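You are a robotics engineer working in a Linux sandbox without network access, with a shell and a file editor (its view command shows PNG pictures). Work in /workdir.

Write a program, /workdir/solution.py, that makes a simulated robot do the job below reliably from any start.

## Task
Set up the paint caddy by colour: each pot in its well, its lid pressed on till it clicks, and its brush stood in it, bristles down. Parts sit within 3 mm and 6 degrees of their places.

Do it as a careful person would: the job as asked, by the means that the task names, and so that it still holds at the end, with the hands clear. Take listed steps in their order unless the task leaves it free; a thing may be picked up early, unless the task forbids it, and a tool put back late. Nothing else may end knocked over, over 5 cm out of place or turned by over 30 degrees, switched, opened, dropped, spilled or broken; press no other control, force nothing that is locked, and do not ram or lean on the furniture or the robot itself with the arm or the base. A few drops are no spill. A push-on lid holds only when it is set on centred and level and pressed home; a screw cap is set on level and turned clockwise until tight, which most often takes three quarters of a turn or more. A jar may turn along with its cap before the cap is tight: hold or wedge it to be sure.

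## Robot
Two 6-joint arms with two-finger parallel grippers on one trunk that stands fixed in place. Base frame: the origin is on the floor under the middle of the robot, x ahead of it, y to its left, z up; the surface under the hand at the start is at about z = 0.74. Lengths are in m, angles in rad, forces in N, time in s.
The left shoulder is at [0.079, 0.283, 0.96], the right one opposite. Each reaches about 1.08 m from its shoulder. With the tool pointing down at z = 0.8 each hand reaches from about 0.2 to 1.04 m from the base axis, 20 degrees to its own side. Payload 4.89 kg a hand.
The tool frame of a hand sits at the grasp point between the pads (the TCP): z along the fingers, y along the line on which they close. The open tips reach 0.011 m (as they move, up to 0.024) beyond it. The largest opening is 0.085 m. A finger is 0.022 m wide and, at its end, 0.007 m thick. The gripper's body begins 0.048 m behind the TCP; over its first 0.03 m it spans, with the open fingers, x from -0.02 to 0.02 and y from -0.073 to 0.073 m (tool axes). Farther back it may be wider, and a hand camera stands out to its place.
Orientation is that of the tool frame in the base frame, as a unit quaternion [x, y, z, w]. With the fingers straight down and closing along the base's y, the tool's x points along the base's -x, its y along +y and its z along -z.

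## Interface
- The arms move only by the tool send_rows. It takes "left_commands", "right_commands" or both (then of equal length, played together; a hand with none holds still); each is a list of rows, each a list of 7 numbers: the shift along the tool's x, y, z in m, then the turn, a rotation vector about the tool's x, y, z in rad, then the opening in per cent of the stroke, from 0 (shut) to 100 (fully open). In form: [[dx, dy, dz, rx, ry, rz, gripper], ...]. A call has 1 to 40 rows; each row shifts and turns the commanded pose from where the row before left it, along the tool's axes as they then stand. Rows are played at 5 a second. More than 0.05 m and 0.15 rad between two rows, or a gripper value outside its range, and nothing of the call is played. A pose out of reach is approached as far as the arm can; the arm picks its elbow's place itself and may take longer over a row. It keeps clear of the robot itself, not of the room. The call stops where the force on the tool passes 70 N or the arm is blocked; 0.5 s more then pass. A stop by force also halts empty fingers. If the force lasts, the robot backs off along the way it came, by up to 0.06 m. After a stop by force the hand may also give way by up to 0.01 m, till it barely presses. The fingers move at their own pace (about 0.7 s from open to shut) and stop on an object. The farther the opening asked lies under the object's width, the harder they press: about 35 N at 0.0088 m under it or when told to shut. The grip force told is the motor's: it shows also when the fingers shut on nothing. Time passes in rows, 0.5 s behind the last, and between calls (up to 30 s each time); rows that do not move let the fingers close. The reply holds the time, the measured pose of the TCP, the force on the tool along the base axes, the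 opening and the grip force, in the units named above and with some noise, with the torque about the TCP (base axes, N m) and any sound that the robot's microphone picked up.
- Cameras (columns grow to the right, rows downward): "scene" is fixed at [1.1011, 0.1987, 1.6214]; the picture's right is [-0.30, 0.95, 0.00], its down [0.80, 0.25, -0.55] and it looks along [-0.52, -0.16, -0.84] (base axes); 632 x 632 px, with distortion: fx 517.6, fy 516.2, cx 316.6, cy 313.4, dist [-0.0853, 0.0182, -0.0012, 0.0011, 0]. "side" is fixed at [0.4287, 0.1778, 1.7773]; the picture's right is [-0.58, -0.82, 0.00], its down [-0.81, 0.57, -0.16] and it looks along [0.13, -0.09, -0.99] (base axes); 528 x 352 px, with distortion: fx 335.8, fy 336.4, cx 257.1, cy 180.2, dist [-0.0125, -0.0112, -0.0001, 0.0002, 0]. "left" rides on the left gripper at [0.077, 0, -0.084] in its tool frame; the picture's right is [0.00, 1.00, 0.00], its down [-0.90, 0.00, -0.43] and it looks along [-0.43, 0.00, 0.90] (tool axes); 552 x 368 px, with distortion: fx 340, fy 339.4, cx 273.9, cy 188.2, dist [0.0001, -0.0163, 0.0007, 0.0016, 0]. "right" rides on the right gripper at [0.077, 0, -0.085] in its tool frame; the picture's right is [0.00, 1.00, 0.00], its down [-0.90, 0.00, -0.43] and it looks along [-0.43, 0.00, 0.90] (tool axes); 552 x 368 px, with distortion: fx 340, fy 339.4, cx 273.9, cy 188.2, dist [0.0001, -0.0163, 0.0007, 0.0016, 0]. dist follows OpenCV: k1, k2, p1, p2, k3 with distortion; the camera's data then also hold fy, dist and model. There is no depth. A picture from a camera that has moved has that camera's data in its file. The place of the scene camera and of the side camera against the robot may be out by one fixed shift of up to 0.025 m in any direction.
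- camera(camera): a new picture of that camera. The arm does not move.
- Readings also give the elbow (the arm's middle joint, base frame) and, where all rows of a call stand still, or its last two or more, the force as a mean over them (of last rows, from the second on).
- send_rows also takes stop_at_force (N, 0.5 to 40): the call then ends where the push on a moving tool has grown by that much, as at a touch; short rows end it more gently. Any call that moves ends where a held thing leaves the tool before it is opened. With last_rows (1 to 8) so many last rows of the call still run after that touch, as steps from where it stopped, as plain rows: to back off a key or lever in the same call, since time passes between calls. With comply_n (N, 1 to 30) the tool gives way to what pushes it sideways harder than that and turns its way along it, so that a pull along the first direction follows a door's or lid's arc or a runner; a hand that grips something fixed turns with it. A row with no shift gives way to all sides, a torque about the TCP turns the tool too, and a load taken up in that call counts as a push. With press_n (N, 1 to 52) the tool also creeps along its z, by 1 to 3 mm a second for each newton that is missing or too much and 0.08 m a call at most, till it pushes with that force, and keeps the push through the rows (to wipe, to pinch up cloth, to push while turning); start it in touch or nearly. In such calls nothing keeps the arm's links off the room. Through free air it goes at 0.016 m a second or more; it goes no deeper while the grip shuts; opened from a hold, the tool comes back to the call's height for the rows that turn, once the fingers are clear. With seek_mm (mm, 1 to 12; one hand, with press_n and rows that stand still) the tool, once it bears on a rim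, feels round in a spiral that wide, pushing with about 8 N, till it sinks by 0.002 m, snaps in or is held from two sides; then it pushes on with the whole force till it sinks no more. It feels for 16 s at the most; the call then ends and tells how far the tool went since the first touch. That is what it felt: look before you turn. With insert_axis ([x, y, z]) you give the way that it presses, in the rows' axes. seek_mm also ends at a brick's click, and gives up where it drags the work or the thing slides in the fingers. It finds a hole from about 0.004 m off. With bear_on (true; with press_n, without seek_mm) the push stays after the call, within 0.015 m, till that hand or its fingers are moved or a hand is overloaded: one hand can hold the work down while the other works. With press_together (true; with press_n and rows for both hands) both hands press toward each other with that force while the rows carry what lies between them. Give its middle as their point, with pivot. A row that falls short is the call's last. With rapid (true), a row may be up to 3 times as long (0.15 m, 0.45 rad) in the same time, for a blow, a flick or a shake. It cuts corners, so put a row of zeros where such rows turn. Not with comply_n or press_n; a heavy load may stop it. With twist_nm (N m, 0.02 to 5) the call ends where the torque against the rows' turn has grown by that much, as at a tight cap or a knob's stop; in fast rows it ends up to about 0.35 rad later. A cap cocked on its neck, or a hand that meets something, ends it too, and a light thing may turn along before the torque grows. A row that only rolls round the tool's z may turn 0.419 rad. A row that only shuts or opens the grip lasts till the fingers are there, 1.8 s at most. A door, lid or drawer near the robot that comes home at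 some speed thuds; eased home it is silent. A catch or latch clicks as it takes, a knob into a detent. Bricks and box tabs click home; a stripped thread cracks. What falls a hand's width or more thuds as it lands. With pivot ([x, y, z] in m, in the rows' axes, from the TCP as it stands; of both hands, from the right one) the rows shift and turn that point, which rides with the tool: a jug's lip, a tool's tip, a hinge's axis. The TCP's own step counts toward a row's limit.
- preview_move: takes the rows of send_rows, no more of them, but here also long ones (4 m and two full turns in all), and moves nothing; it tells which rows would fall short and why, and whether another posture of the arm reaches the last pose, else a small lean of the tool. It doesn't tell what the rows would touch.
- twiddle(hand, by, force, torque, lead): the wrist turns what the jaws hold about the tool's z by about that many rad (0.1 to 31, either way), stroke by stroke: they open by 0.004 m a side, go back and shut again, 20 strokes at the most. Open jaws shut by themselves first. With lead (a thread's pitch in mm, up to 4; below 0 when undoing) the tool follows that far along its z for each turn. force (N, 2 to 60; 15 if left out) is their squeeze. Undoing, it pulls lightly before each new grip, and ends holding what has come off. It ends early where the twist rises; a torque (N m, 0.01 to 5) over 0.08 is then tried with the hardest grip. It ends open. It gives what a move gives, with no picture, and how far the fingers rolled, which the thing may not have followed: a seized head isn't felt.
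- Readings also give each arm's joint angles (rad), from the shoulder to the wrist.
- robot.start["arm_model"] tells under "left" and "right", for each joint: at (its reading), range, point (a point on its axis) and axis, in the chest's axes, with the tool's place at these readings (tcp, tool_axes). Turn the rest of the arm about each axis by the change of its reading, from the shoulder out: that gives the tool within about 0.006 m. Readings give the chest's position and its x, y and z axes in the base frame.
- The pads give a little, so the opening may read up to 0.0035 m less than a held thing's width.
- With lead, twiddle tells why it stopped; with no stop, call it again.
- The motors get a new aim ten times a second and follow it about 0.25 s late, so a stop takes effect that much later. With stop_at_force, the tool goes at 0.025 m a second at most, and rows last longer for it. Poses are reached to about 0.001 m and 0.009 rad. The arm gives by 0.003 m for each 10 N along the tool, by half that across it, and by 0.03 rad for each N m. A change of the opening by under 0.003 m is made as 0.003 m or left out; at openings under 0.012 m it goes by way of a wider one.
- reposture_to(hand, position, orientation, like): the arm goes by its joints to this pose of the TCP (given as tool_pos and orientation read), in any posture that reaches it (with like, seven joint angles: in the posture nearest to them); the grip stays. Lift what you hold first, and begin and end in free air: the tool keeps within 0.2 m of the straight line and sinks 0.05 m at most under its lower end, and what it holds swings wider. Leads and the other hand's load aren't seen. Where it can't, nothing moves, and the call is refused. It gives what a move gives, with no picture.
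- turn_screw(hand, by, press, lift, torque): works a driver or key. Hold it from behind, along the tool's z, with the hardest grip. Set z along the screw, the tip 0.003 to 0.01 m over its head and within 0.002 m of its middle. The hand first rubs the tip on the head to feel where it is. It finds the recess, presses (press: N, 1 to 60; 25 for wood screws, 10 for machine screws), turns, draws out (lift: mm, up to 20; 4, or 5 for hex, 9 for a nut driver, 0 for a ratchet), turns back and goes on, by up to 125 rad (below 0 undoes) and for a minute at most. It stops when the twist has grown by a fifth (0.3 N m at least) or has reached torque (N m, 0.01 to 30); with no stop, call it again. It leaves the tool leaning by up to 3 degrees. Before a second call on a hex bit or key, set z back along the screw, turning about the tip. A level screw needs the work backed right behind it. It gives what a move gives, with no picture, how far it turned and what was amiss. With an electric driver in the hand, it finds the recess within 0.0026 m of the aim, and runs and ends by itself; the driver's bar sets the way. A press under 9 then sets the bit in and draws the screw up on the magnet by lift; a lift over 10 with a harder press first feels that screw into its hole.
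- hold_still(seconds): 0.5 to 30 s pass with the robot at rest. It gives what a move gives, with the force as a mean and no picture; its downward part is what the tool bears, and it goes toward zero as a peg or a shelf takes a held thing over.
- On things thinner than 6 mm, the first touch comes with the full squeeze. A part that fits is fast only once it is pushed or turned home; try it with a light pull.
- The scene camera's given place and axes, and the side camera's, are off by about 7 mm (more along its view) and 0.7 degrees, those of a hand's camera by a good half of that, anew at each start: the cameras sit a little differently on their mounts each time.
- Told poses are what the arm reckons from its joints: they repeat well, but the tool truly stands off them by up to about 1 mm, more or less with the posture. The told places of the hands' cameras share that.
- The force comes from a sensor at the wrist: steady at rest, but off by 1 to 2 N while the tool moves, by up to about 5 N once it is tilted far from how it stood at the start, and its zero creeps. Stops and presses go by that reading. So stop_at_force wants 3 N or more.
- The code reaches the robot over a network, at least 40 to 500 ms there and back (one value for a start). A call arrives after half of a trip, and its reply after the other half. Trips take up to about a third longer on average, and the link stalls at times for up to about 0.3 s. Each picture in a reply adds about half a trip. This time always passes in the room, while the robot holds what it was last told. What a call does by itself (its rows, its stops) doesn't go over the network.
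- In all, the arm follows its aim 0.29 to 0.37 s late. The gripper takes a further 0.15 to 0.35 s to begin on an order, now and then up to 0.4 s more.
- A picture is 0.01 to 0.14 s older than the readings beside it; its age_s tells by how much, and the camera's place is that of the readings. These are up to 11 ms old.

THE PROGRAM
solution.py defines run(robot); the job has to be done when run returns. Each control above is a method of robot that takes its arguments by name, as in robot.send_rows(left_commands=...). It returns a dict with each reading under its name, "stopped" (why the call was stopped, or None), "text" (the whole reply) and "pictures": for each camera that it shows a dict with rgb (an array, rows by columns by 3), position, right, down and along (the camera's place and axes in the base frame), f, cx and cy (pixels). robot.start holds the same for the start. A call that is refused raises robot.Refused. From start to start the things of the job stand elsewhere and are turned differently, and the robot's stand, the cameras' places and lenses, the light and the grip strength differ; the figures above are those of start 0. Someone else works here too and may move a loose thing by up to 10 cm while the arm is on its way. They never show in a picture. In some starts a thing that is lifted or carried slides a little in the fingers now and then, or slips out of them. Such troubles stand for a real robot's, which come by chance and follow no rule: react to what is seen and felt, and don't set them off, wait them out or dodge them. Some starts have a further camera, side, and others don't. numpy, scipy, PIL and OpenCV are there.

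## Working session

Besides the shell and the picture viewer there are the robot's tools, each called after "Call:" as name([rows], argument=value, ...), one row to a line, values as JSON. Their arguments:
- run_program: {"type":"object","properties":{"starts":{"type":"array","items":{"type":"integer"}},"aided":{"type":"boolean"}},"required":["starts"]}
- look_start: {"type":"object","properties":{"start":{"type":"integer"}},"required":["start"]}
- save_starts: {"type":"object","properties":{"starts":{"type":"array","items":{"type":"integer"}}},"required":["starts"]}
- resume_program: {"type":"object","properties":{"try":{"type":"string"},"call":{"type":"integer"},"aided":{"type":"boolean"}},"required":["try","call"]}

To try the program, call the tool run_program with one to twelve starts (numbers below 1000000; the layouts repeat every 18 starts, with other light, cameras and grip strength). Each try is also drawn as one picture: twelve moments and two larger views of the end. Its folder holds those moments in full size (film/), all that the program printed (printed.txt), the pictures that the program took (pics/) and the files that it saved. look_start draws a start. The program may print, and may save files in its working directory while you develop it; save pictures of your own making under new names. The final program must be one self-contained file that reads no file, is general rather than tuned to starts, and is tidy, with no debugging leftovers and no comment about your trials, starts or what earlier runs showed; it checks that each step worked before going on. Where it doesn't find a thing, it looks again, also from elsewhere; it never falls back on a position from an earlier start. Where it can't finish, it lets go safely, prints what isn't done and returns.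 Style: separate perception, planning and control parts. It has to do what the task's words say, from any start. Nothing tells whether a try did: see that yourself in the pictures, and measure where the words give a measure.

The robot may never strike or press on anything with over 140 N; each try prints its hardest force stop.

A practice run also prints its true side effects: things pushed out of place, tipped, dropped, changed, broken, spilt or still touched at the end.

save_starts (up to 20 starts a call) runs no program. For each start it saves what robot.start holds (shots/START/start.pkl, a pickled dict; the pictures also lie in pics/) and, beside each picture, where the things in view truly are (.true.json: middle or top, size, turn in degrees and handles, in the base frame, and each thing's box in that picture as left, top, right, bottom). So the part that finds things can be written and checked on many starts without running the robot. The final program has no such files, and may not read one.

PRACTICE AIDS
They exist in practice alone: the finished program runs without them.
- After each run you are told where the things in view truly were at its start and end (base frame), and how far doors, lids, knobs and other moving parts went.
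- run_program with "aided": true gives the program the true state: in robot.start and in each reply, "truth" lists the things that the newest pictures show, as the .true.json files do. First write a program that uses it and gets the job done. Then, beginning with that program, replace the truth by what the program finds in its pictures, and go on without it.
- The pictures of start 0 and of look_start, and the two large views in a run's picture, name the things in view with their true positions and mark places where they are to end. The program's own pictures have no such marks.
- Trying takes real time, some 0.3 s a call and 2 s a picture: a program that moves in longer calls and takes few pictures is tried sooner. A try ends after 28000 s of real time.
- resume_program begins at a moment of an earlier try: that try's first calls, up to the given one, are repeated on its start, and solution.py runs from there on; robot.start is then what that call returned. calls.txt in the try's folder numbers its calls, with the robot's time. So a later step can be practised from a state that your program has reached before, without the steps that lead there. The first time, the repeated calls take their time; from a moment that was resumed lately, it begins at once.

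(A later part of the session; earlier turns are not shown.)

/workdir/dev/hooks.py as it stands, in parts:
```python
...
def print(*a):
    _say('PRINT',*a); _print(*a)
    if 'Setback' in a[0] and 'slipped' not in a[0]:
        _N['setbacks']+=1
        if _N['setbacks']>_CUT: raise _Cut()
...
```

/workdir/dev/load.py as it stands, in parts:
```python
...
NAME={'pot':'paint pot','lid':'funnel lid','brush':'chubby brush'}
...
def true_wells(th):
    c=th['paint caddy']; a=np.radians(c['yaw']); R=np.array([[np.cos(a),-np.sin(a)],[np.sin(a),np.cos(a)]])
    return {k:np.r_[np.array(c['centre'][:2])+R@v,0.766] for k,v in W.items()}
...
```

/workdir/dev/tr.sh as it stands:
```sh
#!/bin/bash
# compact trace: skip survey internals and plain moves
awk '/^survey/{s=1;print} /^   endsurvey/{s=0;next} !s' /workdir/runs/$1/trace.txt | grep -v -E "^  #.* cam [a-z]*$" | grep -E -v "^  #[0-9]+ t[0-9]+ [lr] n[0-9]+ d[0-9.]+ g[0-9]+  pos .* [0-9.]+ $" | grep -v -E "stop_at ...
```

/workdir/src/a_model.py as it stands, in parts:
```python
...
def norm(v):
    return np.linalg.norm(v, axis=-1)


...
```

Call:
run_program(starts=[48,49,50,51,52,53,54,55,56,57,58,59], aided=true)

```text
start 48: the program ran to its end; ended at 793 s after 505 calls; force stops 0; side effects: none; picture: runs/019_start48/film.png
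truly, at the start (base frame, m): paint caddy middle [0.73, 0.04, 0.753], turned 6.0 degrees; red paint pot middle [0.646, 0.337, 0.767], turned -59.0 degrees; red chubby brush middle [0.94, -0.286, 0.817], turned -71.0 degrees; yellow paint pot middle [0.89, 0.408, 0.767], turned -147.0 degrees; yellow chubby brush middle [0.897, -0.161, 0.817], turned -71.0 degrees; blue paint pot middle [0.65, -0.157, 0.767], turned -18.0 degrees; blue chubby brush middle [0.925, -0.245, 0.817], turned -71.0 degrees; orange paint pot middle [0.744, 0.213, 0.767], turned 123.0 degrees; orange chubby brush middle [0.954, -0.328, 0.817], turned -71.0 degrees; green paint pot middle [0.831, 0.327, 0.767], turned 167.0 degrees; green chubby brush middle [0.911, -0.203, 0.817], turned -71.0 degrees; red funnel lid middle [0.801, -0.293, 0.751], turned 22.0 degrees; yellow funnel lid middle [0.807, -0.138, 0.751], turned -149.0 degrees; blue funnel lid middle [0.936, 0.234, 0.751], turned -85.0 degrees; orange funnel lid middle [0.644, -0.305, 0.751], turned -45.0 degrees; green funnel lid middle [0.708, 0.458, 0.751], turned -159.0 degrees
truly, at the end (base frame, m): paint caddy middle [0.731, 0.041, 0.753], turned 6.0 degrees; red paint pot middle [0.64, 0.069, 0.773], turned -89.0 degrees; red chubby brush middle [0.639, 0.069, 0.821], turned -42.0 degrees; yellow paint pot middle [0.728, 0.078, 0.773], turned -169.0 degrees; yellow chubby brush middle [0.728, 0.078, 0.821], turned -56.0 degrees; blue paint pot middle [0.815, 0.086, 0.773], turned 5.0 degrees; blue chubby brush middle [0.816, 0.085, 0.821], turned 3.0 degrees; orange paint pot middle [0.692, -0.001, 0.773], turned 108.0 degrees; orange chubby brush middle [0.692, -0.002, 0.821], turned -4.0 degrees; green paint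 pot middle [0.779, 0.007, 0.773], turned 145.0 degrees; green chubby brush middle [0.778, 0.007, 0.821], turned -124.0 degrees; red funnel lid middle [0.64, 0.069, 0.804], turned 29.0 degrees; yellow funnel lid middle [0.728, 0.078, 0.804], turned -163.0 degrees; blue funnel lid middle [0.815, 0.086, 0.804], turned -93.0 degrees; orange funnel lid middle [0.692, -0.001, 0.804], turned -22.0 degrees; green funnel lid middle [0.779, 0.007, 0.804], turned -174.0 degrees
The caddy is set up.
calls 505 robot time 792.8 cpu 39

start 49: the program ran to its end; ended at 798 s after 526 calls; force stops 0; side effects: none; picture: runs/019_start49/film.png
truly, at the start (base frame, m): paint caddy middle [0.7, -0.078, 0.753], turned -90.0 degrees; red paint pot middle [0.565, 0.023, 0.767], turned 132.0 degrees; red chubby brush middle [0.892, -0.399, 0.817], turned -82.0 degrees; yellow paint pot middle [0.911, 0.356, 0.767], turned 58.0 degrees; yellow chubby brush middle [0.873, -0.268, 0.817], turned -82.0 degrees; blue paint pot middle [0.57, -0.234, 0.767], turned 8.0 degrees; blue chubby brush middle [0.886, -0.355, 0.817], turned -82.0 degrees; orange paint pot middle [0.624, 0.137, 0.767], turned -75.0 degrees; orange chubby brush middle [0.898, -0.442, 0.817], turned -82.0 degrees; green paint pot middle [0.793, 0.37, 0.767], turned -20.0 degrees; green chubby brush middle [0.879, -0.312, 0.817], turned -82.0 degrees; red funnel lid middle [0.754, -0.424, 0.751], turned -175.0 degrees; yellow funnel lid middle [0.73, -0.305, 0.751], turned -72.0 degrees; blue funnel lid middle [0.816, 0.141, 0.751], turned 152.0 degrees; orange funnel lid middle [0.618, -0.361, 0.751], turned -22.0 degrees; green funnel lid middle [0.607, 0.33, 0.751], turned -172.0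 degrees
truly, at the end (base frame, m): paint caddy middle [0.701, -0.078, 0.753], turned -90.0 degrees; red paint pot middle [0.738, 0.011, 0.773], turned 124.0 degrees; red chubby brush middle [0.738, 0.011, 0.821], turned 15.0 degrees; yellow paint pot middle [0.739, -0.078, 0.773], turned 19.0 degrees; yellow chubby brush middle [0.738, -0.078, 0.821], turned 33.0 degrees; blue paint pot middle [0.739, -0.166, 0.773], turned 8.0 degrees; blue chubby brush middle [0.739, -0.167, 0.821], turned 8.0 degrees; orange paint pot middle [0.663, -0.034, 0.773], turned -89.0 degrees; orange chubby brush middle [0.663, -0.034, 0.821], turned -52.0 degrees; green paint pot middle [0.663, -0.123, 0.773], turned -57.0 degrees; green chubby brush middle [0.663, -0.124, 0.821], turned -66.0 degrees; red funnel lid middle [0.738, 0.011, 0.804], turned -139.0 degrees; yellow funnel lid middle [0.739, -0.078, 0.804], turned -51.0 degrees; blue funnel lid middle [0.739, -0.167, 0.805], turned 123.0 degrees; orange funnel lid middle [0.663, -0.034, 0.804], turned 9.0 degrees; green funnel lid middle [0.663, -0.123, 0.804], turned 155.0 degrees
The caddy is set up.
calls 526 robot time 797.6 cpu 38

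start 50: the program ran to its end; ended at 980 s after 523 calls; force stops 0; side effects: none; picture: runs/019_start50/film.png
truly, at the start (base frame, m): paint caddy middle [0.846, 0.099, 0.753], turned -18.0 degrees; red paint pot middle [0.672, 0.284, 0.767], turned -177.0 degrees; red chubby brush middle [0.95, -0.278, 0.817], turned -76.0 degrees; yellow paint pot middle [0.901, 0.474, 0.767], turned -171.0 degrees; yellow chubby brush middle [0.919, -0.15, 0.817], turned -76.0 degrees; blue paint pot middle [0.704, -0.141, 0.767], turned -84.0 degrees; blue chubby brush middle [0.94, -0.235, 0.817], turned -76.0 degrees; orange paint pot middle [0.853, 0.268, 0.767], turned -93.0 degrees; orange chubby brush middle [0.96, -0.321, 0.817], turned -76.0 degrees; green paint pot middle [0.753, 0.361, 0.767], turned 173.0 degrees; green chubby brush middle [0.929, -0.193, 0.817], turned -76.0 degrees; red funnel lid middle [0.804, -0.244, 0.751], turned -122.0 degrees; yellow funnel lid middle [0.787, -0.097, 0.751], turned -97.0 degrees; blue funnel lid middle [0.988, 0.286, 0.751], turned -68.0 degrees; orange funnel lid middle [0.667, -0.24, 0.751], turned 101.0 degrees; green funnel lid middle [0.672, 0.444, 0.751], turned 48.0 degrees
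truly, at the end (base frame, m): paint caddy middle [0.847, 0.099, 0.753], turned -18.0 degrees; red paint pot middle [0.775, 0.161, 0.773], turned 176.0 degrees; red chubby brush middle [0.774, 0.16, 0.821], turned -39.0 degrees; yellow paint pot middle [0.857, 0.134, 0.773], turned 159.0 degrees; yellow chubby brush middle [0.856, 0.133, 0.821], turned -61.0 degrees; blue paint pot middle [0.942, 0.107, 0.773], turned -70.0 degrees; blue chubby brush middle [0.941, 0.106, 0.821], turned 20.0 degrees; orange paint pot middle [0.794, 0.076, 0.773], turned -108.0 degrees; orange chubby brush middle [0.794, 0.075, 0.821], turned -121.0 degrees; green paint pot middle [0.878, 0.049, 0.773], turned 151.0 degrees; green chubby brush middle [0.877, 0.048, 0.821], turned -121.0 degrees; red funnel lid middle [0.775, 0.161, 0.804], turned -78.0 degrees; yellow funnel lid middle [0.857, 0.134, 0.804], turned -82.0 degrees; blue funnel lid middle [0.942, 0.107, 0.804], turned -83.0 degrees; orange funnel lid middle [0.794, 0.076, 0.804], turned 125.0 degrees; green funnel lid middle [0.878, 0.049, 0.804], turned 19.0 degrees
The caddy is set up.
calls 523 robot time 979.9 cpu 38

start 51: the program ran to its end; ended at 844 s after 549 calls; force stops 0; side effects: none; picture: runs/019_start51/film.png
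truly, at the start (base frame, m): paint caddy middle [0.715, -0.1, 0.753], turned 158.0 degrees; red paint pot middle [0.51, 0.028, 0.767], turned 176.0 degrees; red chubby brush middle [0.873, -0.407, 0.817], turned -115.0 degrees; yellow paint pot middle [0.831, 0.238, 0.767], turned 87.0 degrees; yellow chubby brush middle [0.93, -0.288, 0.817], turned -115.0 degrees; blue paint pot middle [0.52, -0.333, 0.767], turned -108.0 degrees; blue chubby brush middle [0.892, -0.368, 0.817], turned -115.0 degrees; orange paint pot middle [0.592, 0.088, 0.767], turned -40.0 degrees; orange chubby brush middle [0.854, -0.447, 0.817], turned -115.0 degrees; green paint pot middle [0.707, 0.237, 0.767], turned 63.0 degrees; green chubby brush middle [0.911, -0.328, 0.817], turned -115.0 degrees; red funnel lid middle [0.722, -0.453, 0.751], turned 111.0 degrees; yellow funnel lid middle [0.678, -0.288, 0.751], turned 84.0 degrees; blue funnel lid middle [0.73, 0.125, 0.751], turned -165.0 degrees; orange funnel lid middle [0.536, -0.433, 0.751], turned 120.0 degrees; green funnel lid middle [0.508, 0.239, 0.751], turned 23.0 degrees
truly, at the end (base frame, m): paint caddy middle [0.716, -0.1, 0.753], turned 158.0 degrees; red paint pot middle [0.785, -0.167, 0.773], turned 153.0 degrees; red chubby brush middle [0.784, -0.167, 0.821], turned -168.0 degrees; yellow paint pot middle [0.702, -0.133, 0.773], turned 57.0 degrees; yellow chubby brush middle [0.702, -0.132, 0.821], turned -145.0 degrees; blue paint pot middle [0.621, -0.102, 0.773], turned -97.0 degrees; blue chubby brush middle [0.62, -0.102, 0.821], turned -93.0 degrees; orange paint pot middle [0.771, -0.081, 0.773], turned -70.0 degrees; orange chubby brush middle [0.771, -0.081, 0.821], turned -92.0 degrees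; green paint pot middle [0.69, -0.048, 0.773], turned 41.0 degrees; green chubby brush middle [0.689, -0.048, 0.821], turned -153.0 degrees; red funnel lid middle [0.785, -0.167, 0.804], turned 133.0 degrees; yellow funnel lid middle [0.702, -0.133, 0.804], turned 99.0 degrees; blue funnel lid middle [0.621, -0.102, 0.804], turned -173.0 degrees; orange funnel lid middle [0.771, -0.081, 0.804], turned 172.0 degrees; green funnel lid middle [0.69, -0.048, 0.804], turned -1.0 degrees
Setback: the blue pot is no longer between the fingers.
The caddy is set up.
calls 549 robot time 844.0 cpu 41

start 52: the program ran to its end; ended at 843 s after 550 calls; force stops 0; side effects: none; picture: runs/019_start52/film.png
truly, at the start (base frame, m): paint caddy middle [0.624, 0.123, 0.753], turned -87.0 degrees; red paint pot middle [0.559, 0.325, 0.767], turned 151.0 degrees; red chubby brush middle [0.77, -0.255, 0.817], turned -116.0 degrees; yellow paint pot middle [0.842, 0.41, 0.767], turned 68.0 degrees; yellow chubby brush middle [0.829, -0.137, 0.817], turned -116.0 degrees; blue paint pot middle [0.524, -0.105, 0.767], turned -108.0 degrees; blue chubby brush middle [0.79, -0.215, 0.817], turned -116.0 degrees; orange paint pot middle [0.751, 0.339, 0.767], turned -99.0 degrees; orange chubby brush middle [0.75, -0.294, 0.817], turned -116.0 degrees; green paint pot middle [0.685, 0.427, 0.767], turned -94.0 degrees; green chubby brush middle [0.809, -0.176, 0.817], turned -116.0 degrees; red funnel lid middle [0.649, -0.234, 0.751], turned 166.0 degrees; yellow funnel lid middle [0.627, -0.113, 0.751], turned 58.0 degrees; blue funnel lid middle [0.77, 0.182, 0.751], turned -5.0 degrees; orange funnel lid middle [0.549, -0.291, 0.751], turned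 13.0 degrees; green funnel lid middle [0.65, 0.313, 0.751], turned -74.0 degrees
truly, at the end (base frame, m): paint caddy middle [0.624, 0.123, 0.753], turned -87.0 degrees; red paint pot middle [0.656, 0.212, 0.773], turned 137.0 degrees; red chubby brush middle [0.657, 0.213, 0.821], turned -131.0 degrees; yellow paint pot middle [0.661, 0.125, 0.773], turned 45.0 degrees; yellow chubby brush middle [0.662, 0.125, 0.821], turned -146.0 degrees; blue paint pot middle [0.667, 0.036, 0.773], turned -93.0 degrees; blue chubby brush middle [0.667, 0.036, 0.821], turned -154.0 degrees; orange paint pot middle [0.583, 0.166, 0.773], turned -121.0 degrees; orange chubby brush middle [0.582, 0.166, 0.821], turned -79.0 degrees; green paint pot middle [0.589, 0.077, 0.773], turned -124.0 degrees; green chubby brush middle [0.589, 0.078, 0.821], turned -94.0 degrees; red funnel lid middle [0.656, 0.212, 0.804], turned -164.0 degrees; yellow funnel lid middle [0.661, 0.125, 0.804], turned 72.0 degrees; blue funnel lid middle [0.667, 0.036, 0.804], turned -20.0 degrees; orange funnel lid middle [0.583, 0.166, 0.804], turned 50.0 degrees; green funnel lid middle [0.589, 0.077, 0.804], turned -22.0 degrees
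Setback: the blue pot is no longer between the fingers.
The caddy is set up.
calls 550 robot time 842.6 cpu 42

start 53: the program ran to its end; ended at 806 s after 510 calls; force stops 0; side effects: none; picture: runs/019_start53/film.png
truly, at the start (base frame, m): paint caddy middle [0.672, -0.074, 0.753], turned -4.0 degrees; red paint pot middle [0.62, 0.1, 0.767], turned 122.0 degrees; red chubby brush middle [0.862, -0.379, 0.817], turned -104.0 degrees; yellow paint pot middle [0.89, 0.242, 0.767], turned -164.0 degrees; yellow chubby brush middle [0.895, -0.251, 0.817], turned -104.0 degrees; blue paint pot middle [0.6, -0.274, 0.767], turned -86.0 degrees; blue chubby brush middle [0.873, -0.337, 0.817], turned -104.0 degrees; orange paint pot middle [0.718, 0.094, 0.767], turned -72.0 degrees; orange chubby brush middle [0.851, -0.422, 0.817], turned -104.0 degrees; green paint pot middle [0.672, 0.252, 0.767], turned -176.0 degrees; green chubby brush middle [0.884, -0.294, 0.817], turned -104.0 degrees; red funnel lid middle [0.72, -0.379, 0.751], turned -111.0 degrees; yellow funnel lid middle [0.721, -0.25, 0.751], turned -2.0 degrees; blue funnel lid middle [0.831, 0.095, 0.751], turned -32.0 degrees; orange funnel lid middle [0.598, -0.395, 0.751], turned -57.0 degrees; green funnel lid middle [0.591, 0.253, 0.751], turned -83.0 degrees
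truly, at the end (base frame, m): paint caddy middle [0.673, -0.074, 0.753], turned -4.0 degrees; red paint pot middle [0.588, -0.031, 0.773], turned 107.0 degrees; red chubby brush middle [0.588, -0.031, 0.821], turned -75.0 degrees; yellow paint pot middle [0.676, -0.038, 0.773], turned 166.0 degrees; yellow chubby brush middle [0.675, -0.038, 0.821], turned -82.0 degrees; blue paint pot middle [0.763, -0.044, 0.773], turned -71.0 degrees; blue chubby brush middle [0.763, -0.044, 0.821], turned -164.0 degrees; orange paint pot middle [0.626, -0.109, 0.773], turned -94.0 degrees; orange chubby brush middle [0.626, -0.109, 0.821], turned -149.0 degrees; green paint pot middle [0.715, -0.116, 0.773], turned 169.0 degrees; green chubby brush middle [0.714, -0.114, 0.821], turned -173.0 degrees; red funnel lid middle [0.588, -0.031, 0.804], turned -103.0 degrees; yellow funnel lid middle [0.676, -0.038, 0.804], turned -2.0 degrees; blue funnel lid middle [0.763, -0.044, 0.804], turned -40.0 degrees; orange funnel lid middle [0.626, -0.109, 0.804], turned -27.0 degrees; green funnel lid middle [0.715, -0.116, 0.804], turned -91.0 degrees
The caddy is set up.
calls 510 robot time 805.5 cpu 37

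start 54: the program ran to its end; ended at 976 s after 556 calls; force stops 0; side effects: none; picture: runs/019_start54/film.png
truly, at the start (base frame, m): paint caddy middle [0.61, 0.0, 0.753], turned -90.0 degrees; red paint pot middle [0.549, 0.217, 0.767], turned -107.0 degrees; red chubby brush middle [0.745, -0.291, 0.817], turned -95.0 degrees; yellow paint pot middle [0.748, 0.211, 0.767], turned -67.0 degrees; yellow chubby brush middle [0.755, -0.159, 0.817], turned -95.0 degrees; blue paint pot middle [0.489, -0.19, 0.767], turned -159.0 degrees; blue chubby brush middle [0.748, -0.247, 0.817], turned -95.0 degrees; orange paint pot middle [0.671, 0.26, 0.767], turned -9.0 degrees; orange chubby brush middle [0.741, -0.334, 0.817], turned -95.0 degrees; green paint pot middle [0.579, 0.368, 0.767], turned 83.0 degrees; green chubby brush middle [0.752, -0.203, 0.817], turned -95.0 degrees; red funnel lid middle [0.574, -0.325, 0.751], turned -125.0 degrees; yellow funnel lid middle [0.59, -0.213, 0.751], turned 164.0 degrees; blue funnel lid middle [0.743, 0.116, 0.751], turned -13.0 degrees; orange funnel lid middle [0.472, -0.332, 0.751], turned 6.0 degrees; green funnel lid middle [0.466, 0.29, 0.751], turned -84.0 degrees
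truly, at the end (base frame, m): paint caddy middle [0.61, 0.0, 0.753], turned -90.0 degrees; red paint pot middle [0.647, 0.089, 0.773], turned -115.0 degrees; red chubby brush middle [0.646, 0.09, 0.821], turned -139.0 degrees; yellow paint pot middle [0.648, 0.001, 0.773], turned -81.0 degrees; yellow chubby brush middle [0.647, 0.0, 0.821], turned -162.0 degrees; blue paint pot middle [0.648, -0.088, 0.773], turned -159.0 degrees; blue chubby brush middle [0.647, -0.089, 0.821], turned -162.0 degrees; orange paint pot middle [0.572, 0.045, 0.773], turned -33.0 degrees; orange chubby brush middle [0.571, 0.045, 0.821], turned -57.0 degrees; green paint pot middle [0.572, -0.044, 0.773], turned 47.0 degrees; green chubby brush middle [0.571, -0.043, 0.821], turned -80.0 degrees; red funnel lid middle [0.647, 0.089, 0.804], turned -87.0 degrees; yellow funnel lid middle [0.648, 0.001, 0.804], turned -173.0 degrees; blue funnel lid middle [0.648, -0.088, 0.804], turned -36.0 degrees; orange funnel lid middle [0.572, 0.045, 0.804], turned 43.0 degrees; green funnel lid middle [0.572, -0.044, 0.804], turned -113.0 degrees
Setback: the red pot is not where it was.
Setback: the green pot is not where it was.
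The caddy is set up.
calls 556 robot time 976.2 cpu 54

start 55: the program ran to its end; ended at 798 s after 531 calls; force stops 0; side effects: none; picture: runs/019_start55/film.png
truly, at the start (base frame, m): paint caddy middle [0.651, 0.043, 0.753], turned -80.0 degrees; red paint pot middle [0.516, 0.308, 0.767], turned 176.0 degrees; red chubby brush middle [0.781, -0.319, 0.817], turned -77.0 degrees; yellow paint pot middle [0.71, 0.476, 0.767], turned 8.0 degrees; yellow chubby brush middle [0.751, -0.19, 0.817], turned -77.0 degrees; blue paint pot middle [0.504, 0.051, 0.767], turned 80.0 degrees; blue chubby brush middle [0.771, -0.276, 0.817], turned -77.0 degrees; orange paint pot middle [0.624, 0.25, 0.767], turned 6.0 degrees; orange chubby brush middle [0.791, -0.362, 0.817], turned -77.0 degrees; green paint pot middle [0.61, 0.334, 0.767], turned -88.0 degrees; green chubby brush middle [0.761, -0.233, 0.817], turned -77.0 degrees; red funnel lid middle [0.66, -0.186, 0.751], turned 38.0 degrees; yellow funnel lid middle [0.478, -0.094, 0.751], turned 166.0 degrees; blue funnel lid middle [0.758, 0.319, 0.751], turned -74.0 degrees; orange funnel lid middle [0.543, -0.215, 0.751], turned 86.0 degrees; green funnel lid middle [0.543, 0.465, 0.751], turned 118.0 degrees
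truly, at the end (base frame, m): paint caddy middle [0.651, 0.043, 0.753], turned -80.0 degrees; red paint pot middle [0.673, 0.136, 0.773], turned 161.0 degrees; red chubby brush middle [0.672, 0.136, 0.821], turned 35.0 degrees; yellow paint pot middle [0.688, 0.049, 0.773], turned -29.0 degrees; yellow chubby brush middle [0.689, 0.048, 0.821], turned 20.0 degrees; blue paint pot middle [0.704, -0.038, 0.773], turned 80.0 degrees; blue chubby brush middle [0.704, -0.039, 0.821], turned 21.0 degrees; orange paint pot middle [0.606, 0.08, 0.773], turned -9.0 degrees; orange chubby brush middle [0.605, 0.08, 0.821], turned -41.0 degrees; green paint pot middle [0.622, -0.008, 0.773], turned -66.0 degrees; green chubby brush middle [0.622, -0.009, 0.821], turned -62.0 degrees; red funnel lid middle [0.673, 0.136, 0.804], turned 61.0 degrees; yellow funnel lid middle [0.688, 0.049, 0.804], turned -179.0 degrees; blue funnel lid middle [0.704, -0.038, 0.804], turned -97.0 degrees; orange funnel lid middle [0.606, 0.08, 0.804], turned 115.0 degrees; green funnel lid middle [0.622, -0.008, 0.804], turned 73.0 degrees
Setback: the red brush is not where it was.
The caddy is set up.
calls 531 robot time 797.5 cpu 43

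start 56: the program ran to its end; ended at 971 s after 573 calls; force stops 0; side effects: none; picture: runs/019_start56/film.png
truly, at the start (base frame, m): paint caddy middle [0.761, 0.019, 0.753], turned -6.0 degrees; red paint pot middle [0.619, 0.188, 0.767], turned -62.0 degrees; red chubby brush middle [0.942, -0.352, 0.817], turned -87.0 degrees; yellow paint pot middle [0.86, 0.357, 0.767], turned -11.0 degrees; yellow chubby brush middle [0.935, -0.22, 0.817], turned -87.0 degrees; blue paint pot middle [0.679, -0.246, 0.767], turned 171.0 degrees; blue chubby brush middle [0.94, -0.308, 0.817], turned -87.0 degrees; orange paint pot middle [0.831, 0.238, 0.767], turned -86.0 degrees; orange chubby brush middle [0.944, -0.396, 0.817], turned -87.0 degrees; green paint pot middle [0.761, 0.277, 0.767], turned 97.0 degrees; green chubby brush middle [0.937, -0.264, 0.817], turned -87.0 degrees; red funnel lid middle [0.777, -0.261, 0.751], turned 86.0 degrees; yellow funnel lid middle [0.837, -0.183, 0.751], turned 177.0 degrees; blue funnel lid middle [0.92, 0.26, 0.751], turned 94.0 degrees; orange funnel lid middle [0.65, -0.38, 0.751], turned 132.0 degrees; green funnel lid middle [0.62, 0.288, 0.751], turned -22.0 degrees
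truly, at the end (base frame, m): paint caddy middle [0.762, 0.019, 0.753], turned -6.0 degrees; red paint pot middle [0.678, 0.065, 0.773], turned -79.0 degrees; red chubby brush middle [0.677, 0.064, 0.821], turned -57.0 degrees; yellow paint pot middle [0.766, 0.056, 0.773], turned -31.0 degrees; yellow chubby brush middle [0.766, 0.055, 0.821], turned -72.0 degrees; blue paint pot middle [0.854, 0.047, 0.773], turned 123.0 degrees; blue chubby brush middle [0.853, 0.046, 0.821], turned -141.0 degrees; orange paint pot middle [0.714, -0.014, 0.773], turned -108.0 degrees; orange chubby brush middle [0.713, -0.015, 0.821], turned -125.0 degrees; green paint pot middle [0.801, -0.024, 0.773], turned 81.0 degrees; green chubby brush middle [0.801, -0.024, 0.821], turned -132.0 degrees; red funnel lid middle [0.678, 0.065, 0.804], turned 128.0 degrees; yellow funnel lid middle [0.766, 0.056, 0.804], turned 148.0 degrees; blue funnel lid middle [0.854, 0.047, 0.804], turned 94.0 degrees; orange funnel lid middle [0.714, -0.014, 0.804], turned 162.0 degrees; green funnel lid middle [0.801, -0.024, 0.804], turned -30.0 degrees
Setback: the blue pot is no longer between the fingers.
Setback: the yellow lid has slipped out of the fingers.
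The caddy is set up.
calls 573 robot time 971.3 cpu 47

start 57: the program ran to its end; ended at 781 s after 512 calls; force stops 0; side effects: none; picture: runs/019_start57/film.png
truly, at the start (base frame, m): paint caddy middle [0.667, -0.066, 0.753], turned -170.0 degrees; red paint pot middle [0.533, 0.086, 0.767], turned -142.0 degrees; red chubby brush middle [0.897, -0.353, 0.817], turned -71.0 degrees; yellow paint pot middle [0.757, 0.292, 0.767], turned -39.0 degrees; yellow chubby brush middle [0.854, -0.228, 0.817], turned -71.0 degrees; blue paint pot middle [0.51, -0.24, 0.767], turned -74.0 degrees; blue chubby brush middle [0.882, -0.312, 0.817], turned -71.0 degrees; orange paint pot middle [0.63, 0.159, 0.767], turned 21.0 degrees; orange chubby brush middle [0.911, -0.395, 0.817], turned -71.0 degrees; green paint pot middle [0.735, 0.199, 0.767], turned -173.0 degrees; green chubby brush middle [0.868, -0.27, 0.817], turned -71.0 degrees; red funnel lid middle [0.696, -0.427, 0.751], turned 52.0 degrees; yellow funnel lid middle [0.755, -0.274, 0.751], turned 136.0 degrees; blue funnel lid middle [0.748, 0.096, 0.751], turned -175.0 degrees; orange funnel lid middle [0.606, -0.36, 0.751], turned -13.0 degrees; green funnel lid middle [0.543, 0.194, 0.751], turned 146.0 degrees
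truly, at the end (base frame, m): paint caddy middle [0.667, -0.066, 0.753], turned -170.0 degrees; red paint pot middle [0.761, -0.087, 0.773], turned -150.0 degrees; red chubby brush middle [0.761, -0.088, 0.821], turned 19.0 degrees; yellow paint pot middle [0.674, -0.102, 0.773], turned -104.0 degrees; yellow chubby brush middle [0.674, -0.104, 0.821], turned 0.0 degrees; blue paint pot middle [0.586, -0.117, 0.773], turned -66.0 degrees; blue chubby brush middle [0.585, -0.117, 0.821], turned -56.0 degrees; orange paint pot middle [0.704, -0.02, 0.773], turned 12.0 degrees; orange chubby brush middle [0.705, -0.02, 0.821], turned -41.0 degrees; green paint pot middle [0.618, -0.036, 0.773], turned 172.0 degrees; green chubby brush middle [0.618, -0.036, 0.821], turned 19.0 degrees; red funnel lid middle [0.761, -0.087, 0.804], turned 82.0 degrees; yellow funnel lid middle [0.674, -0.102, 0.804], turned 151.0 degrees; blue funnel lid middle [0.586, -0.117, 0.804], turned -167.0 degrees; orange funnel lid middle [0.704, -0.02, 0.804], turned 10.0 degrees; green funnel lid middle [0.618, -0.036, 0.804], turned 124.0 degrees
The caddy is set up.
calls 512 robot time 781.0 cpu 38

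start 58: the program ran to its end; ended at 873 s after 533 calls; force stops 0; side effects: none; picture: runs/019_start58/film.png
truly, at the start (base frame, m): paint caddy middle [0.582, 0.133, 0.753], turned -78.0 degrees; red paint pot middle [0.522, 0.386, 0.767], turned -173.0 degrees; red chubby brush middle [0.752, -0.265, 0.817], turned -84.0 degrees; yellow paint pot middle [0.77, 0.465, 0.767], turned 96.0 degrees; yellow chubby brush middle [0.737, -0.134, 0.817], turned -84.0 degrees; blue paint pot middle [0.517, -0.082, 0.767], turned 108.0 degrees; blue chubby brush middle [0.747, -0.222, 0.817], turned -84.0 degrees; orange paint pot middle [0.6, 0.329, 0.767], turned 160.0 degrees; orange chubby brush middle [0.757, -0.309, 0.817], turned -84.0 degrees; green paint pot middle [0.613, 0.422, 0.767], turned -113.0 degrees; green chubby brush middle [0.742, -0.178, 0.817], turned -84.0 degrees; red funnel lid middle [0.625, -0.198, 0.751], turned -127.0 degrees; yellow funnel lid middle [0.633, -0.075, 0.751], turned -93.0 degrees; blue funnel lid middle [0.799, 0.261, 0.751], turned 106.0 degrees; orange funnel lid middle [0.475, -0.224, 0.751], turned 120.0 degrees; green funnel lid middle [0.442, 0.375, 0.751], turned -86.0 degrees
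truly, at the end (base frame, m): paint caddy middle [0.582, 0.133, 0.753], turned -78.0 degrees; red paint pot middle [0.6, 0.228, 0.773], turned 165.0 degrees; red chubby brush middle [0.601, 0.228, 0.821], turned 44.0 degrees; yellow paint pot middle [0.619, 0.141, 0.773], turned 66.0 degrees; yellow chubby brush middle [0.619, 0.141, 0.821], turned -144.0 degrees; blue paint pot middle [0.639, 0.055, 0.773], turned 115.0 degrees; blue chubby brush middle [0.638, 0.055, 0.821], turned 28.0 degrees; orange paint pot middle [0.536, 0.169, 0.773], turned -148.0 degrees; orange chubby brush middle [0.536, 0.169, 0.821], turned -39.0 degrees; green paint pot middle [0.556, 0.083, 0.773], turned -172.0 degrees; green chubby brush middle [0.555, 0.083, 0.821], turned -61.0 degrees; red funnel lid middle [0.6, 0.228, 0.804], turned -97.0 degrees; yellow funnel lid middle [0.619, 0.141, 0.804], turned -76.0 degrees; blue funnel lid middle [0.639, 0.055, 0.804], turned 83.0 degrees; orange funnel lid middle [0.536, 0.169, 0.804], turned 151.0 degrees; green funnel lid middle [0.556, 0.083, 0.804], turned -124.0 degrees
Setback: the blue pot is not where it was.
The caddy is set up.
calls 533 robot time 873.0 cpu 42

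start 59: the program ran to its end; ended at 925 s after 516 calls; force stops 0; side effects: none; picture: runs/019_start59/film.png
truly, at the start (base frame, m): paint caddy middle [0.655, -0.039, 0.753], turned 83.0 degrees; red paint pot middle [0.642, 0.161, 0.767], turned -101.0 degrees; red chubby brush middle [0.875, -0.393, 0.817], turned -79.0 degrees; yellow paint pot middle [0.757, 0.309, 0.767], turned 127.0 degrees; yellow chubby brush middle [0.85, -0.263, 0.817], turned -79.0 degrees; blue paint pot middle [0.607, -0.264, 0.767], turned 106.0 degrees; blue chubby brush middle [0.867, -0.35, 0.817], turned -79.0 degrees; orange paint pot middle [0.746, 0.186, 0.767], turned -101.0 degrees; orange chubby brush middle [0.884, -0.436, 0.817], turned -79.0 degrees; green paint pot middle [0.582, 0.348, 0.767], turned -99.0 degrees; green chubby brush middle [0.859, -0.307, 0.817], turned -79.0 degrees; red funnel lid middle [0.755, -0.402, 0.751], turned 17.0 degrees; yellow funnel lid middle [0.727, -0.238, 0.751], turned -114.0 degrees; blue funnel lid middle [0.839, 0.189, 0.751], turned -48.0 degrees; orange funnel lid middle [0.581, -0.361, 0.751], turned 92.0 degrees; green funnel lid middle [0.551, 0.165, 0.751], turned 5.0 degrees
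truly, at the end (base frame, m): paint caddy middle [0.655, -0.039, 0.753], turned 83.0 degrees; red paint pot middle [0.607, -0.121, 0.773], turned -78.0 degrees; red chubby brush middle [0.608, -0.123, 0.821], turned -57.0 degrees; yellow paint pot middle [0.62, -0.034, 0.773], turned 94.0 degrees; yellow chubby brush middle [0.621, -0.034, 0.821], turned -56.0 degrees; blue paint pot middle [0.63, 0.052, 0.773], turned 138.0 degrees; blue chubby brush middle [0.631, 0.053, 0.821], turned 18.0 degrees; orange paint pot middle [0.688, -0.088, 0.773], turned -123.0 degrees; orange chubby brush middle [0.688, -0.088, 0.821], turned 19.0 degrees; green paint pot middle [0.698, -0.001, 0.773], turned -128.0 degrees; green chubby brush middle [0.698, -0.002, 0.821], turned 18.0 degrees; red funnel lid middle [0.607, -0.122, 0.805], turned 40.0 degrees; yellow funnel lid middle [0.62, -0.034, 0.804], turned -46.0 degrees; blue funnel lid middle [0.63, 0.052, 0.804], turned -61.0 degrees; orange funnel lid middle [0.688, -0.088, 0.804], turned 115.0 degrees; green funnel lid middle [0.698, -0.001, 0.804], turned -6.0 degrees
The caddy is set up.
calls 516 robot time 924.7 cpu 38
```

```bash
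cd /workdir/dev; ls ../runs/019_start54; cat > fin.py <<'E'
from load import *
import os
for r in sorted(os.listdir('/workdir/runs')):
    if not r.startswith(sys.argv[1]): continue
    tr=pickle.load(open(f'/workdir/runs/{r}/views.pkl','rb'))[-1]['truth']
    if not tr: continue
    w=true_wells(tr); out=[]
    for sh,z in (('pot',.773),('lid',.804),('brush',.821)):
        ts=[tr[f'{c} {NAME[sh]}'] for c in W]
        d=[np.linalg.norm(np.array(t['centre'])-np.r_[w[c][:2],z])*1e3 for c,t in zip(W,ts)]
        out.append(f"{sh} {max(d):.1f}mm {max(t['tilt'] for t in ts)}deg")
    print(r,' | '.join(out))
E
python fin.py 019; for s in 54 55 58; do echo == $s; ./tr.sh 019_start$s 150 | grep -B2 -A5 "not where it was"; done; grep -c "lined up" ../runs/019*/trace.txt | tr '\n' ' '; grep -c find_caddy ../runs/019*/trace.txt | cut -d: -f2 | tr '\n' ' '
```

```text
calls.txt
film
film.png
pics
printed.txt
solution.py
trace.txt
views.pkl
019_start48 pot 2.0mm 0deg | lid 2.0mm 0deg | brush 3.3mm 1deg
019_start49 pot 1.4mm 0deg | lid 1.4mm 0deg | brush 2.2mm 0deg
019_start50 pot 2.1mm 0deg | lid 2.1mm 0deg | brush 3.5mm 0deg
019_start51 pot 2.2mm 0deg | lid 2.2mm 0deg | brush 3.2mm 0deg
019_start52 pot 2.0mm 0deg | lid 2.0mm 0deg | brush 2.9mm 0deg
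019_start53 pot 2.1mm 0deg | lid 2.1mm 0deg | brush 2.0mm 0deg
019_start54 pot 1.4mm 0deg | lid 1.4mm 0deg | brush 2.8mm 0deg
019_start55 pot 1.3mm 0deg | lid 1.3mm 0deg | brush 2.3mm 0deg
019_start56 pot 1.8mm 0deg | lid 1.8mm 0deg | brush 2.5mm 0deg
019_start57 pot 1.9mm 0deg | lid 1.9mm 0deg | brush 2.6mm 0deg
019_start58 pot 1.5mm 0deg | lid 1.5mm 0deg | brush 1.0mm 0deg
019_start59 pot 2.7mm 0deg | lid 2.7mm 0deg | brush 3.7mm 0deg
== 54
install red pot
hover red pot
PRINT Setback: the red pot is not where it was.
search red pot
   looked [0.546, 0.219, 0.768] 4
   exactly red pot truth ([0.549, 0.217, 0.767], 'tilt', 0, 'yaw', -107.0)
   noted red pot [0.549 0.216 0.768] [ 0.   -0.01  1.  ] loose err [0.2, -0.7, 0.9] true_tilt 0
   grasped o0.90 m0.94 x0.06 tilt 0.4 slant 0
--
install green pot
hover green pot
PRINT Setback: the green pot is not where it was.
search green pot
   looked [0.58, 0.368, 0.768] 4
   exactly green pot truth ([0.579, 0.368, 0.767], 'tilt', 0, 'yaw', 83.0)
   noted green pot [0.579 0.366 0.769] [0.01 0.01 1.  ] loose err [-0.2, -1.7, 1.6] true_tilt 0
   grasped o0.59 m0.98 x0.02 tilt 0.4 slant 0
== 55
install red brush
hover red brush
PRINT Setback: the red brush is not where it was.
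search red brush
   looked [0.781, -0.327, 0.78] 4
   exactly red brush truth ([0.781, -0.319, 0.817], 'tilt', 0, 'yaw', -77.0)
   noted red brush [ 0.781 -0.321  0.816] [-0.01 -0.    1.  ] loose err [-0.3, -1.6, -1.1] true_tilt 0
   grasped o0.89 m0.00 x0.00 tilt 0.6 slant 0
== 58
install blue pot
hover blue pot
PRINT Setback: the blue pot is not where it was.
search blue pot
   looked [0.519, -0.081, 0.767] 4
   exactly blue pot truth ([0.517, -0.082, 0.767], 'tilt', 0, 'yaw', 108.0)
   noted blue pot [ 0.516 -0.081  0.768] [ 0.   -0.01  1.  ] loose err [-1.3, 1.2, 0.6] true_tilt 0
   grasped o0.81 m0.96 x0.04 tilt 0.2 slant 0
../runs/019_start48/trace.txt:15 ../runs/019_start49/trace.txt:16 ../runs/019_start50/trace.txt:16 ../runs/019_start51/trace.txt:15 ../runs/019_start52/trace.txt:15 ../runs/019_start53/trace.txt:15 ../runs/019_start54/trace.txt:15 ../runs/019_start55/trace.txt:15 ../runs/019_start56/trace.txt:15 ../runs/019_start57/trace.txt:15 ../runs/019_start58/trace.txt:16 ../runs/019_start59/trace.txt:15 0 0 0 0 0 0 0 3 0 0 0 0 
```

```bash
cd /workdir/dev; cat > off.py <<'E'
from load import *
import os
np.set_printoptions(precision=2,suppress=True)
D={k:[] for k in ('pot0','pot1','pot2','brush-lid','brush','caddyframe')}
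for r in sorted(os.listdir('/workdir/runs')):
    if not r.startswith(tuple(sys.argv[1:])) : continue
    L=pickle.load(open(f'/workdir/runs/{r}/views.pkl','rb'))
    for c in W:
        def pos(tr,sh): return np.array(tr[f'{c} {NAME[sh]}']['centre'])
        st={}
        for e in L:
            tr=e['truth']
            if not all(f'{c} {NAME[s]}' in tr for s in NAME): continue
            w=true_wells(tr)[c]
            if e['held'] and e['held'][1]==c: continue
            for k,(sh,z) in enumerate((('pot',.773),('lid',.804),('brush',.821))):
                if k not in st and np.linalg.norm(pos(tr,sh)-np.r_[w[:2],z])<.005:
                    R=e['pose'][1]; side=R[:,1]; M=np.array([np.cross(side,[0,0,1]),side])
                    st[k]=1; D[f'pot{k}'].append(M@(pos(tr,'pot')-w)*1e3)
                    if k==2:
                        D['brush-lid'].append(M@(pos(tr,'brush')-pos(tr,'lid'))*1e3); D['brush'].append(M@(pos(tr,'brush')-w)*1e3)
        a=np.radians(tr['paint caddy']['yaw']); R=np.array([[np.cos(a),np.sin(a)],[-np.sin(a),np.cos(a)]])
        D['caddyframe'].append(R@(pos(tr,'pot')-true_wells(tr)[c])[:2]*1e3)
for k,v in D.items():
    v=np.array(v); print(k,len(v),'mean',v.mean(0),'sd',v.std(0),'rms r',np.sqrt((v**2).sum(1).mean()).round(2),'max',np.sort(np.linalg.norm(v,axis=1))[-4:])
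print(np.array(D['caddyframe']).reshape(-1,5,2).mean(0))
E
python off.py 018 019
```

```text
pot0 120 mean [-0.35 -0.09] sd [0.79 0.88] rms r 1.24 max [2.18 2.5  2.57 2.64]
pot1 120 mean [ 0.43 -0.07] sd [0.87 0.99] rms r 1.39 max [2.27 2.34 2.56 2.58]
pot2 118 mean [ 0.   -0.21] sd [0.9  1.02] rms r 1.38 max [2.57 2.63 2.67 2.77]
brush-lid 118 mean [-0.16 -0.12] sd [0.83 0.75] rms r 1.13 max [2.2  2.37 2.83 3.17]
brush 118 mean [-0.15 -0.44] sd [1.28 1.39] rms r 1.94 max [3.67 3.85 4.03 4.12]
caddyframe 120 mean [ 0.01 -0.84] sd [0.73 0.82] rms r 1.38 max [2.61 2.64 2.74 2.79]
[[-0.19 -0.65]
 [ 0.15 -0.89]
 [ 0.09 -0.78]
 [-0.17 -0.76]
 [ 0.16 -1.12]]
```

```bash
cd /workdir; ls; ls dev; wc -l src/*.py; cat dev/load.py; cat dev/off.py; cat dev/fin.py
```

```text
build.sh
dev
out
pics
runs
shots
solution.py
src
src_v1
src_v3a
start0
ba.py
col.py
draw.py
drops.sh
e1.py
ed.py
fin.py
geo.py
grip.py
hb.py
hb2.py
hb3.py
hb4.py
hb5.py
hooks.py
kin.py
load.py
mc.py
mont.py
off.py
prof.py
res.py
rs.py
st.py
summ.py
summ2.py
t1.py
t10.py
t11.py
t12.py
t13.py
t14.py
t15.py
t16.py
t17.py
t18.py
t19.py
t2.py
t20.py
t21.py
t22.py
t23.py
t24.py
t25.py
t26.py
t27.py
t28.py
t29.py
t3.py
t4.py
t40.py
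t41.py
t42.py
t43.py
t44.py
t5.py
t6.py
t7.py
t8.py
t9.py
tr.sh
x1.py
x2.py
x3.py
x4.py
x5.py
x6.py
x7.py
x8.py
xlib.py
  241 src/a_model.py
  924 src/b_see.py
  375 src/c_plan.py
  504 src/d_control.py
 2044 total
import pickle, glob, json, sys, time
import numpy as np
def load_src(*names):
    g={}
    src=''.join(open(f'/workdir/src/{n}.py').read() for n in names)
    open('/workdir/out/_cat.py','w').write(src)
    sys.path.insert(0,'/workdir/out')
    import importlib, _cat
    return _cat
def truth(s):
    th={}
    for f in glob.glob(f'/workdir/shots/{s}/pics/*.true.json'):
        for t in json.load(open(f))['things']: th[t['name']]=t
    return th
NAME={'pot':'paint pot','lid':'funnel lid','brush':'chubby brush'}
W={'red':(-.088,.038),'yellow':(0,.038),'blue':(.088,.038),'orange':(-.044,-.037),'green':(.044,-.037)}
def true_wells(th):
    c=th['paint caddy']; a=np.radians(c['yaw']); R=np.array([[np.cos(a),-np.sin(a)],[np.sin(a),np.cos(a)]])
    return {k:np.r_[np.array(c['centre'][:2])+R@v,0.766] for k,v in W.items()}
_C={}
def replay(S,run,n):
    import cv2
    if run not in _C: _C[run]=pickle.load(open(f'/workdir/runs/{run}/views.pkl','rb'))
    e=[e for e in _C[run] if e['n']==n][0]
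    fs=sorted(glob.glob(f'/workdir/runs/{run}/pics/*_{e["side"]}.png'),key=lambda f:int(f.split('/')[-1].split('_')[0]))
    k=[x['n'] for x in _C[run] if x['side']==e['side']]
    f=fs[len(fs)-len(k)+k.index(n)]
    pic=json.load(open(f[:-4]+'.json')); pic['rgb']=cv2.imread(f)[...,::-1]
    v=S.View(pic,S.Pose(*e['pose']),e['width'],e['mount'],e['white']); v.file=f
    held=e['held'] and S.Part({s.name:s for s in S.STACK}[e['held'][0]],*e['held'][1:])
    return v,held,e['truth']
def true_part(S,truth,shape,c):
    t=truth[f'{c} {NAME[shape.name]}']; return S.Part(shape,c,np.array(t['centre'])-[0,0,shape.height/2])
def full():
    return load_src('a_model','b_see','c_plan','d_control')
PAL=np.array([[255,0,0],[255,255,0],[0,0,255],[255,140,0],[0,200,0],[150,110,70],[200,200,200],[40,40,40]],np.uint8)
def show(S,v,parts=(),labels=True):
    import cv2
    im=np.ascontiguousarray((np.sqrt((v.rgb/1.5).clip(0,1))*255).astype(np.uint8)[...,::-1])
    for p in parts:
        for fn in [S.outline_edges]+[S.mouth_edges]*bool(p.shape.mouths):
            e=fn(p.shape,p.foot[None],p.axis[None],v.eye,48)
            for q in v.project(e.points[e.valid]): cv2.circle(im,tuple(np.rint(q*8).astype(int)),7,(255,0,255),-1,cv2.LINE_AA,3)
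    return np.hstack([im,PAL[v.labels][...,::-1]]) if labels else im
from load import *
import os
np.set_printoptions(precision=2,suppress=True)
D={k:[] for k in ('pot0','pot1','pot2','brush-lid','brush','caddyframe')}
for r in sorted(os.listdir('/workdir/runs')):
    if not r.startswith(tuple(sys.argv[1:])) : continue
    L=pickle.load(open(f'/workdir/runs/{r}/views.pkl','rb'))
    for c in W:
        def pos(tr,sh): return np.array(tr[f'{c} {NAME[sh]}']['centre'])
        st={}
        for e in L:
            tr=e['truth']
            if not all(f'{c} {NAME[s]}' in tr for s in NAME): continue
            w=true_wells(tr)[c]
            if e['held'] and e['held'][1]==c: continue
            for k,(sh,z) in enumerate((('pot',.773),('lid',.804),('brush',.821))):
                if k not in st and np.linalg.norm(pos(tr,sh)-np.r_[w[:2],z])<.005:
                    R=e['pose'][1]; side=R[:,1]; M=np.array([np.cross(side,[0,0,1]),side])
                    st[k]=1; D[f'pot{k}'].append(M@(pos(tr,'pot')-w)*1e3)
                    if k==2:
                        D['brush-lid'].append(M@(pos(tr,'brush')-pos(tr,'lid'))*1e3); D['brush'].append(M@(pos(tr,'brush')-w)*1e3)
        a=np.radians(tr['paint caddy']['yaw']); R=np.array([[np.cos(a),np.sin(a)],[-np.sin(a),np.cos(a)]])
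        D['caddyframe'].append(R@(pos(tr,'pot')-true_wells(tr)[c])[:2]*1e3)
for k,v in D.items():
    v=np.array(v); print(k,len(v),'mean',v.mean(0),'sd',v.std(0),'rms r',np.sqrt((v**2).sum(1).mean()).round(2),'max',np.sort(np.linalg.norm(v,axis=1))[-4:])
print(np.array(D['caddyframe']).reshape(-1,5,2).mean(0))
from load import *
import os
for r in sorted(os.listdir('/workdir/runs')):
    if not r.startswith(sys.argv[1]): continue
    tr=pickle.load(open(f'/workdir/runs/{r}/views.pkl','rb'))[-1]['truth']
    if not tr: continue
    w=true_wells(tr); out=[]
    for sh,z in (('pot',.773),('lid',.804),('brush',.821)):
        ts=[tr[f'{c} {NAME[sh]}'] for c in W]
        d=[np.linalg.norm(np.array(t['centre'])-np.r_[w[c][:2],z])*1e3 for c,t in zip(W,ts)]
        out.append(f"{sh} {max(d):.1f}mm {max(t['tilt'] for t in ts)}deg")
    print(r,' | '.join(out))
```

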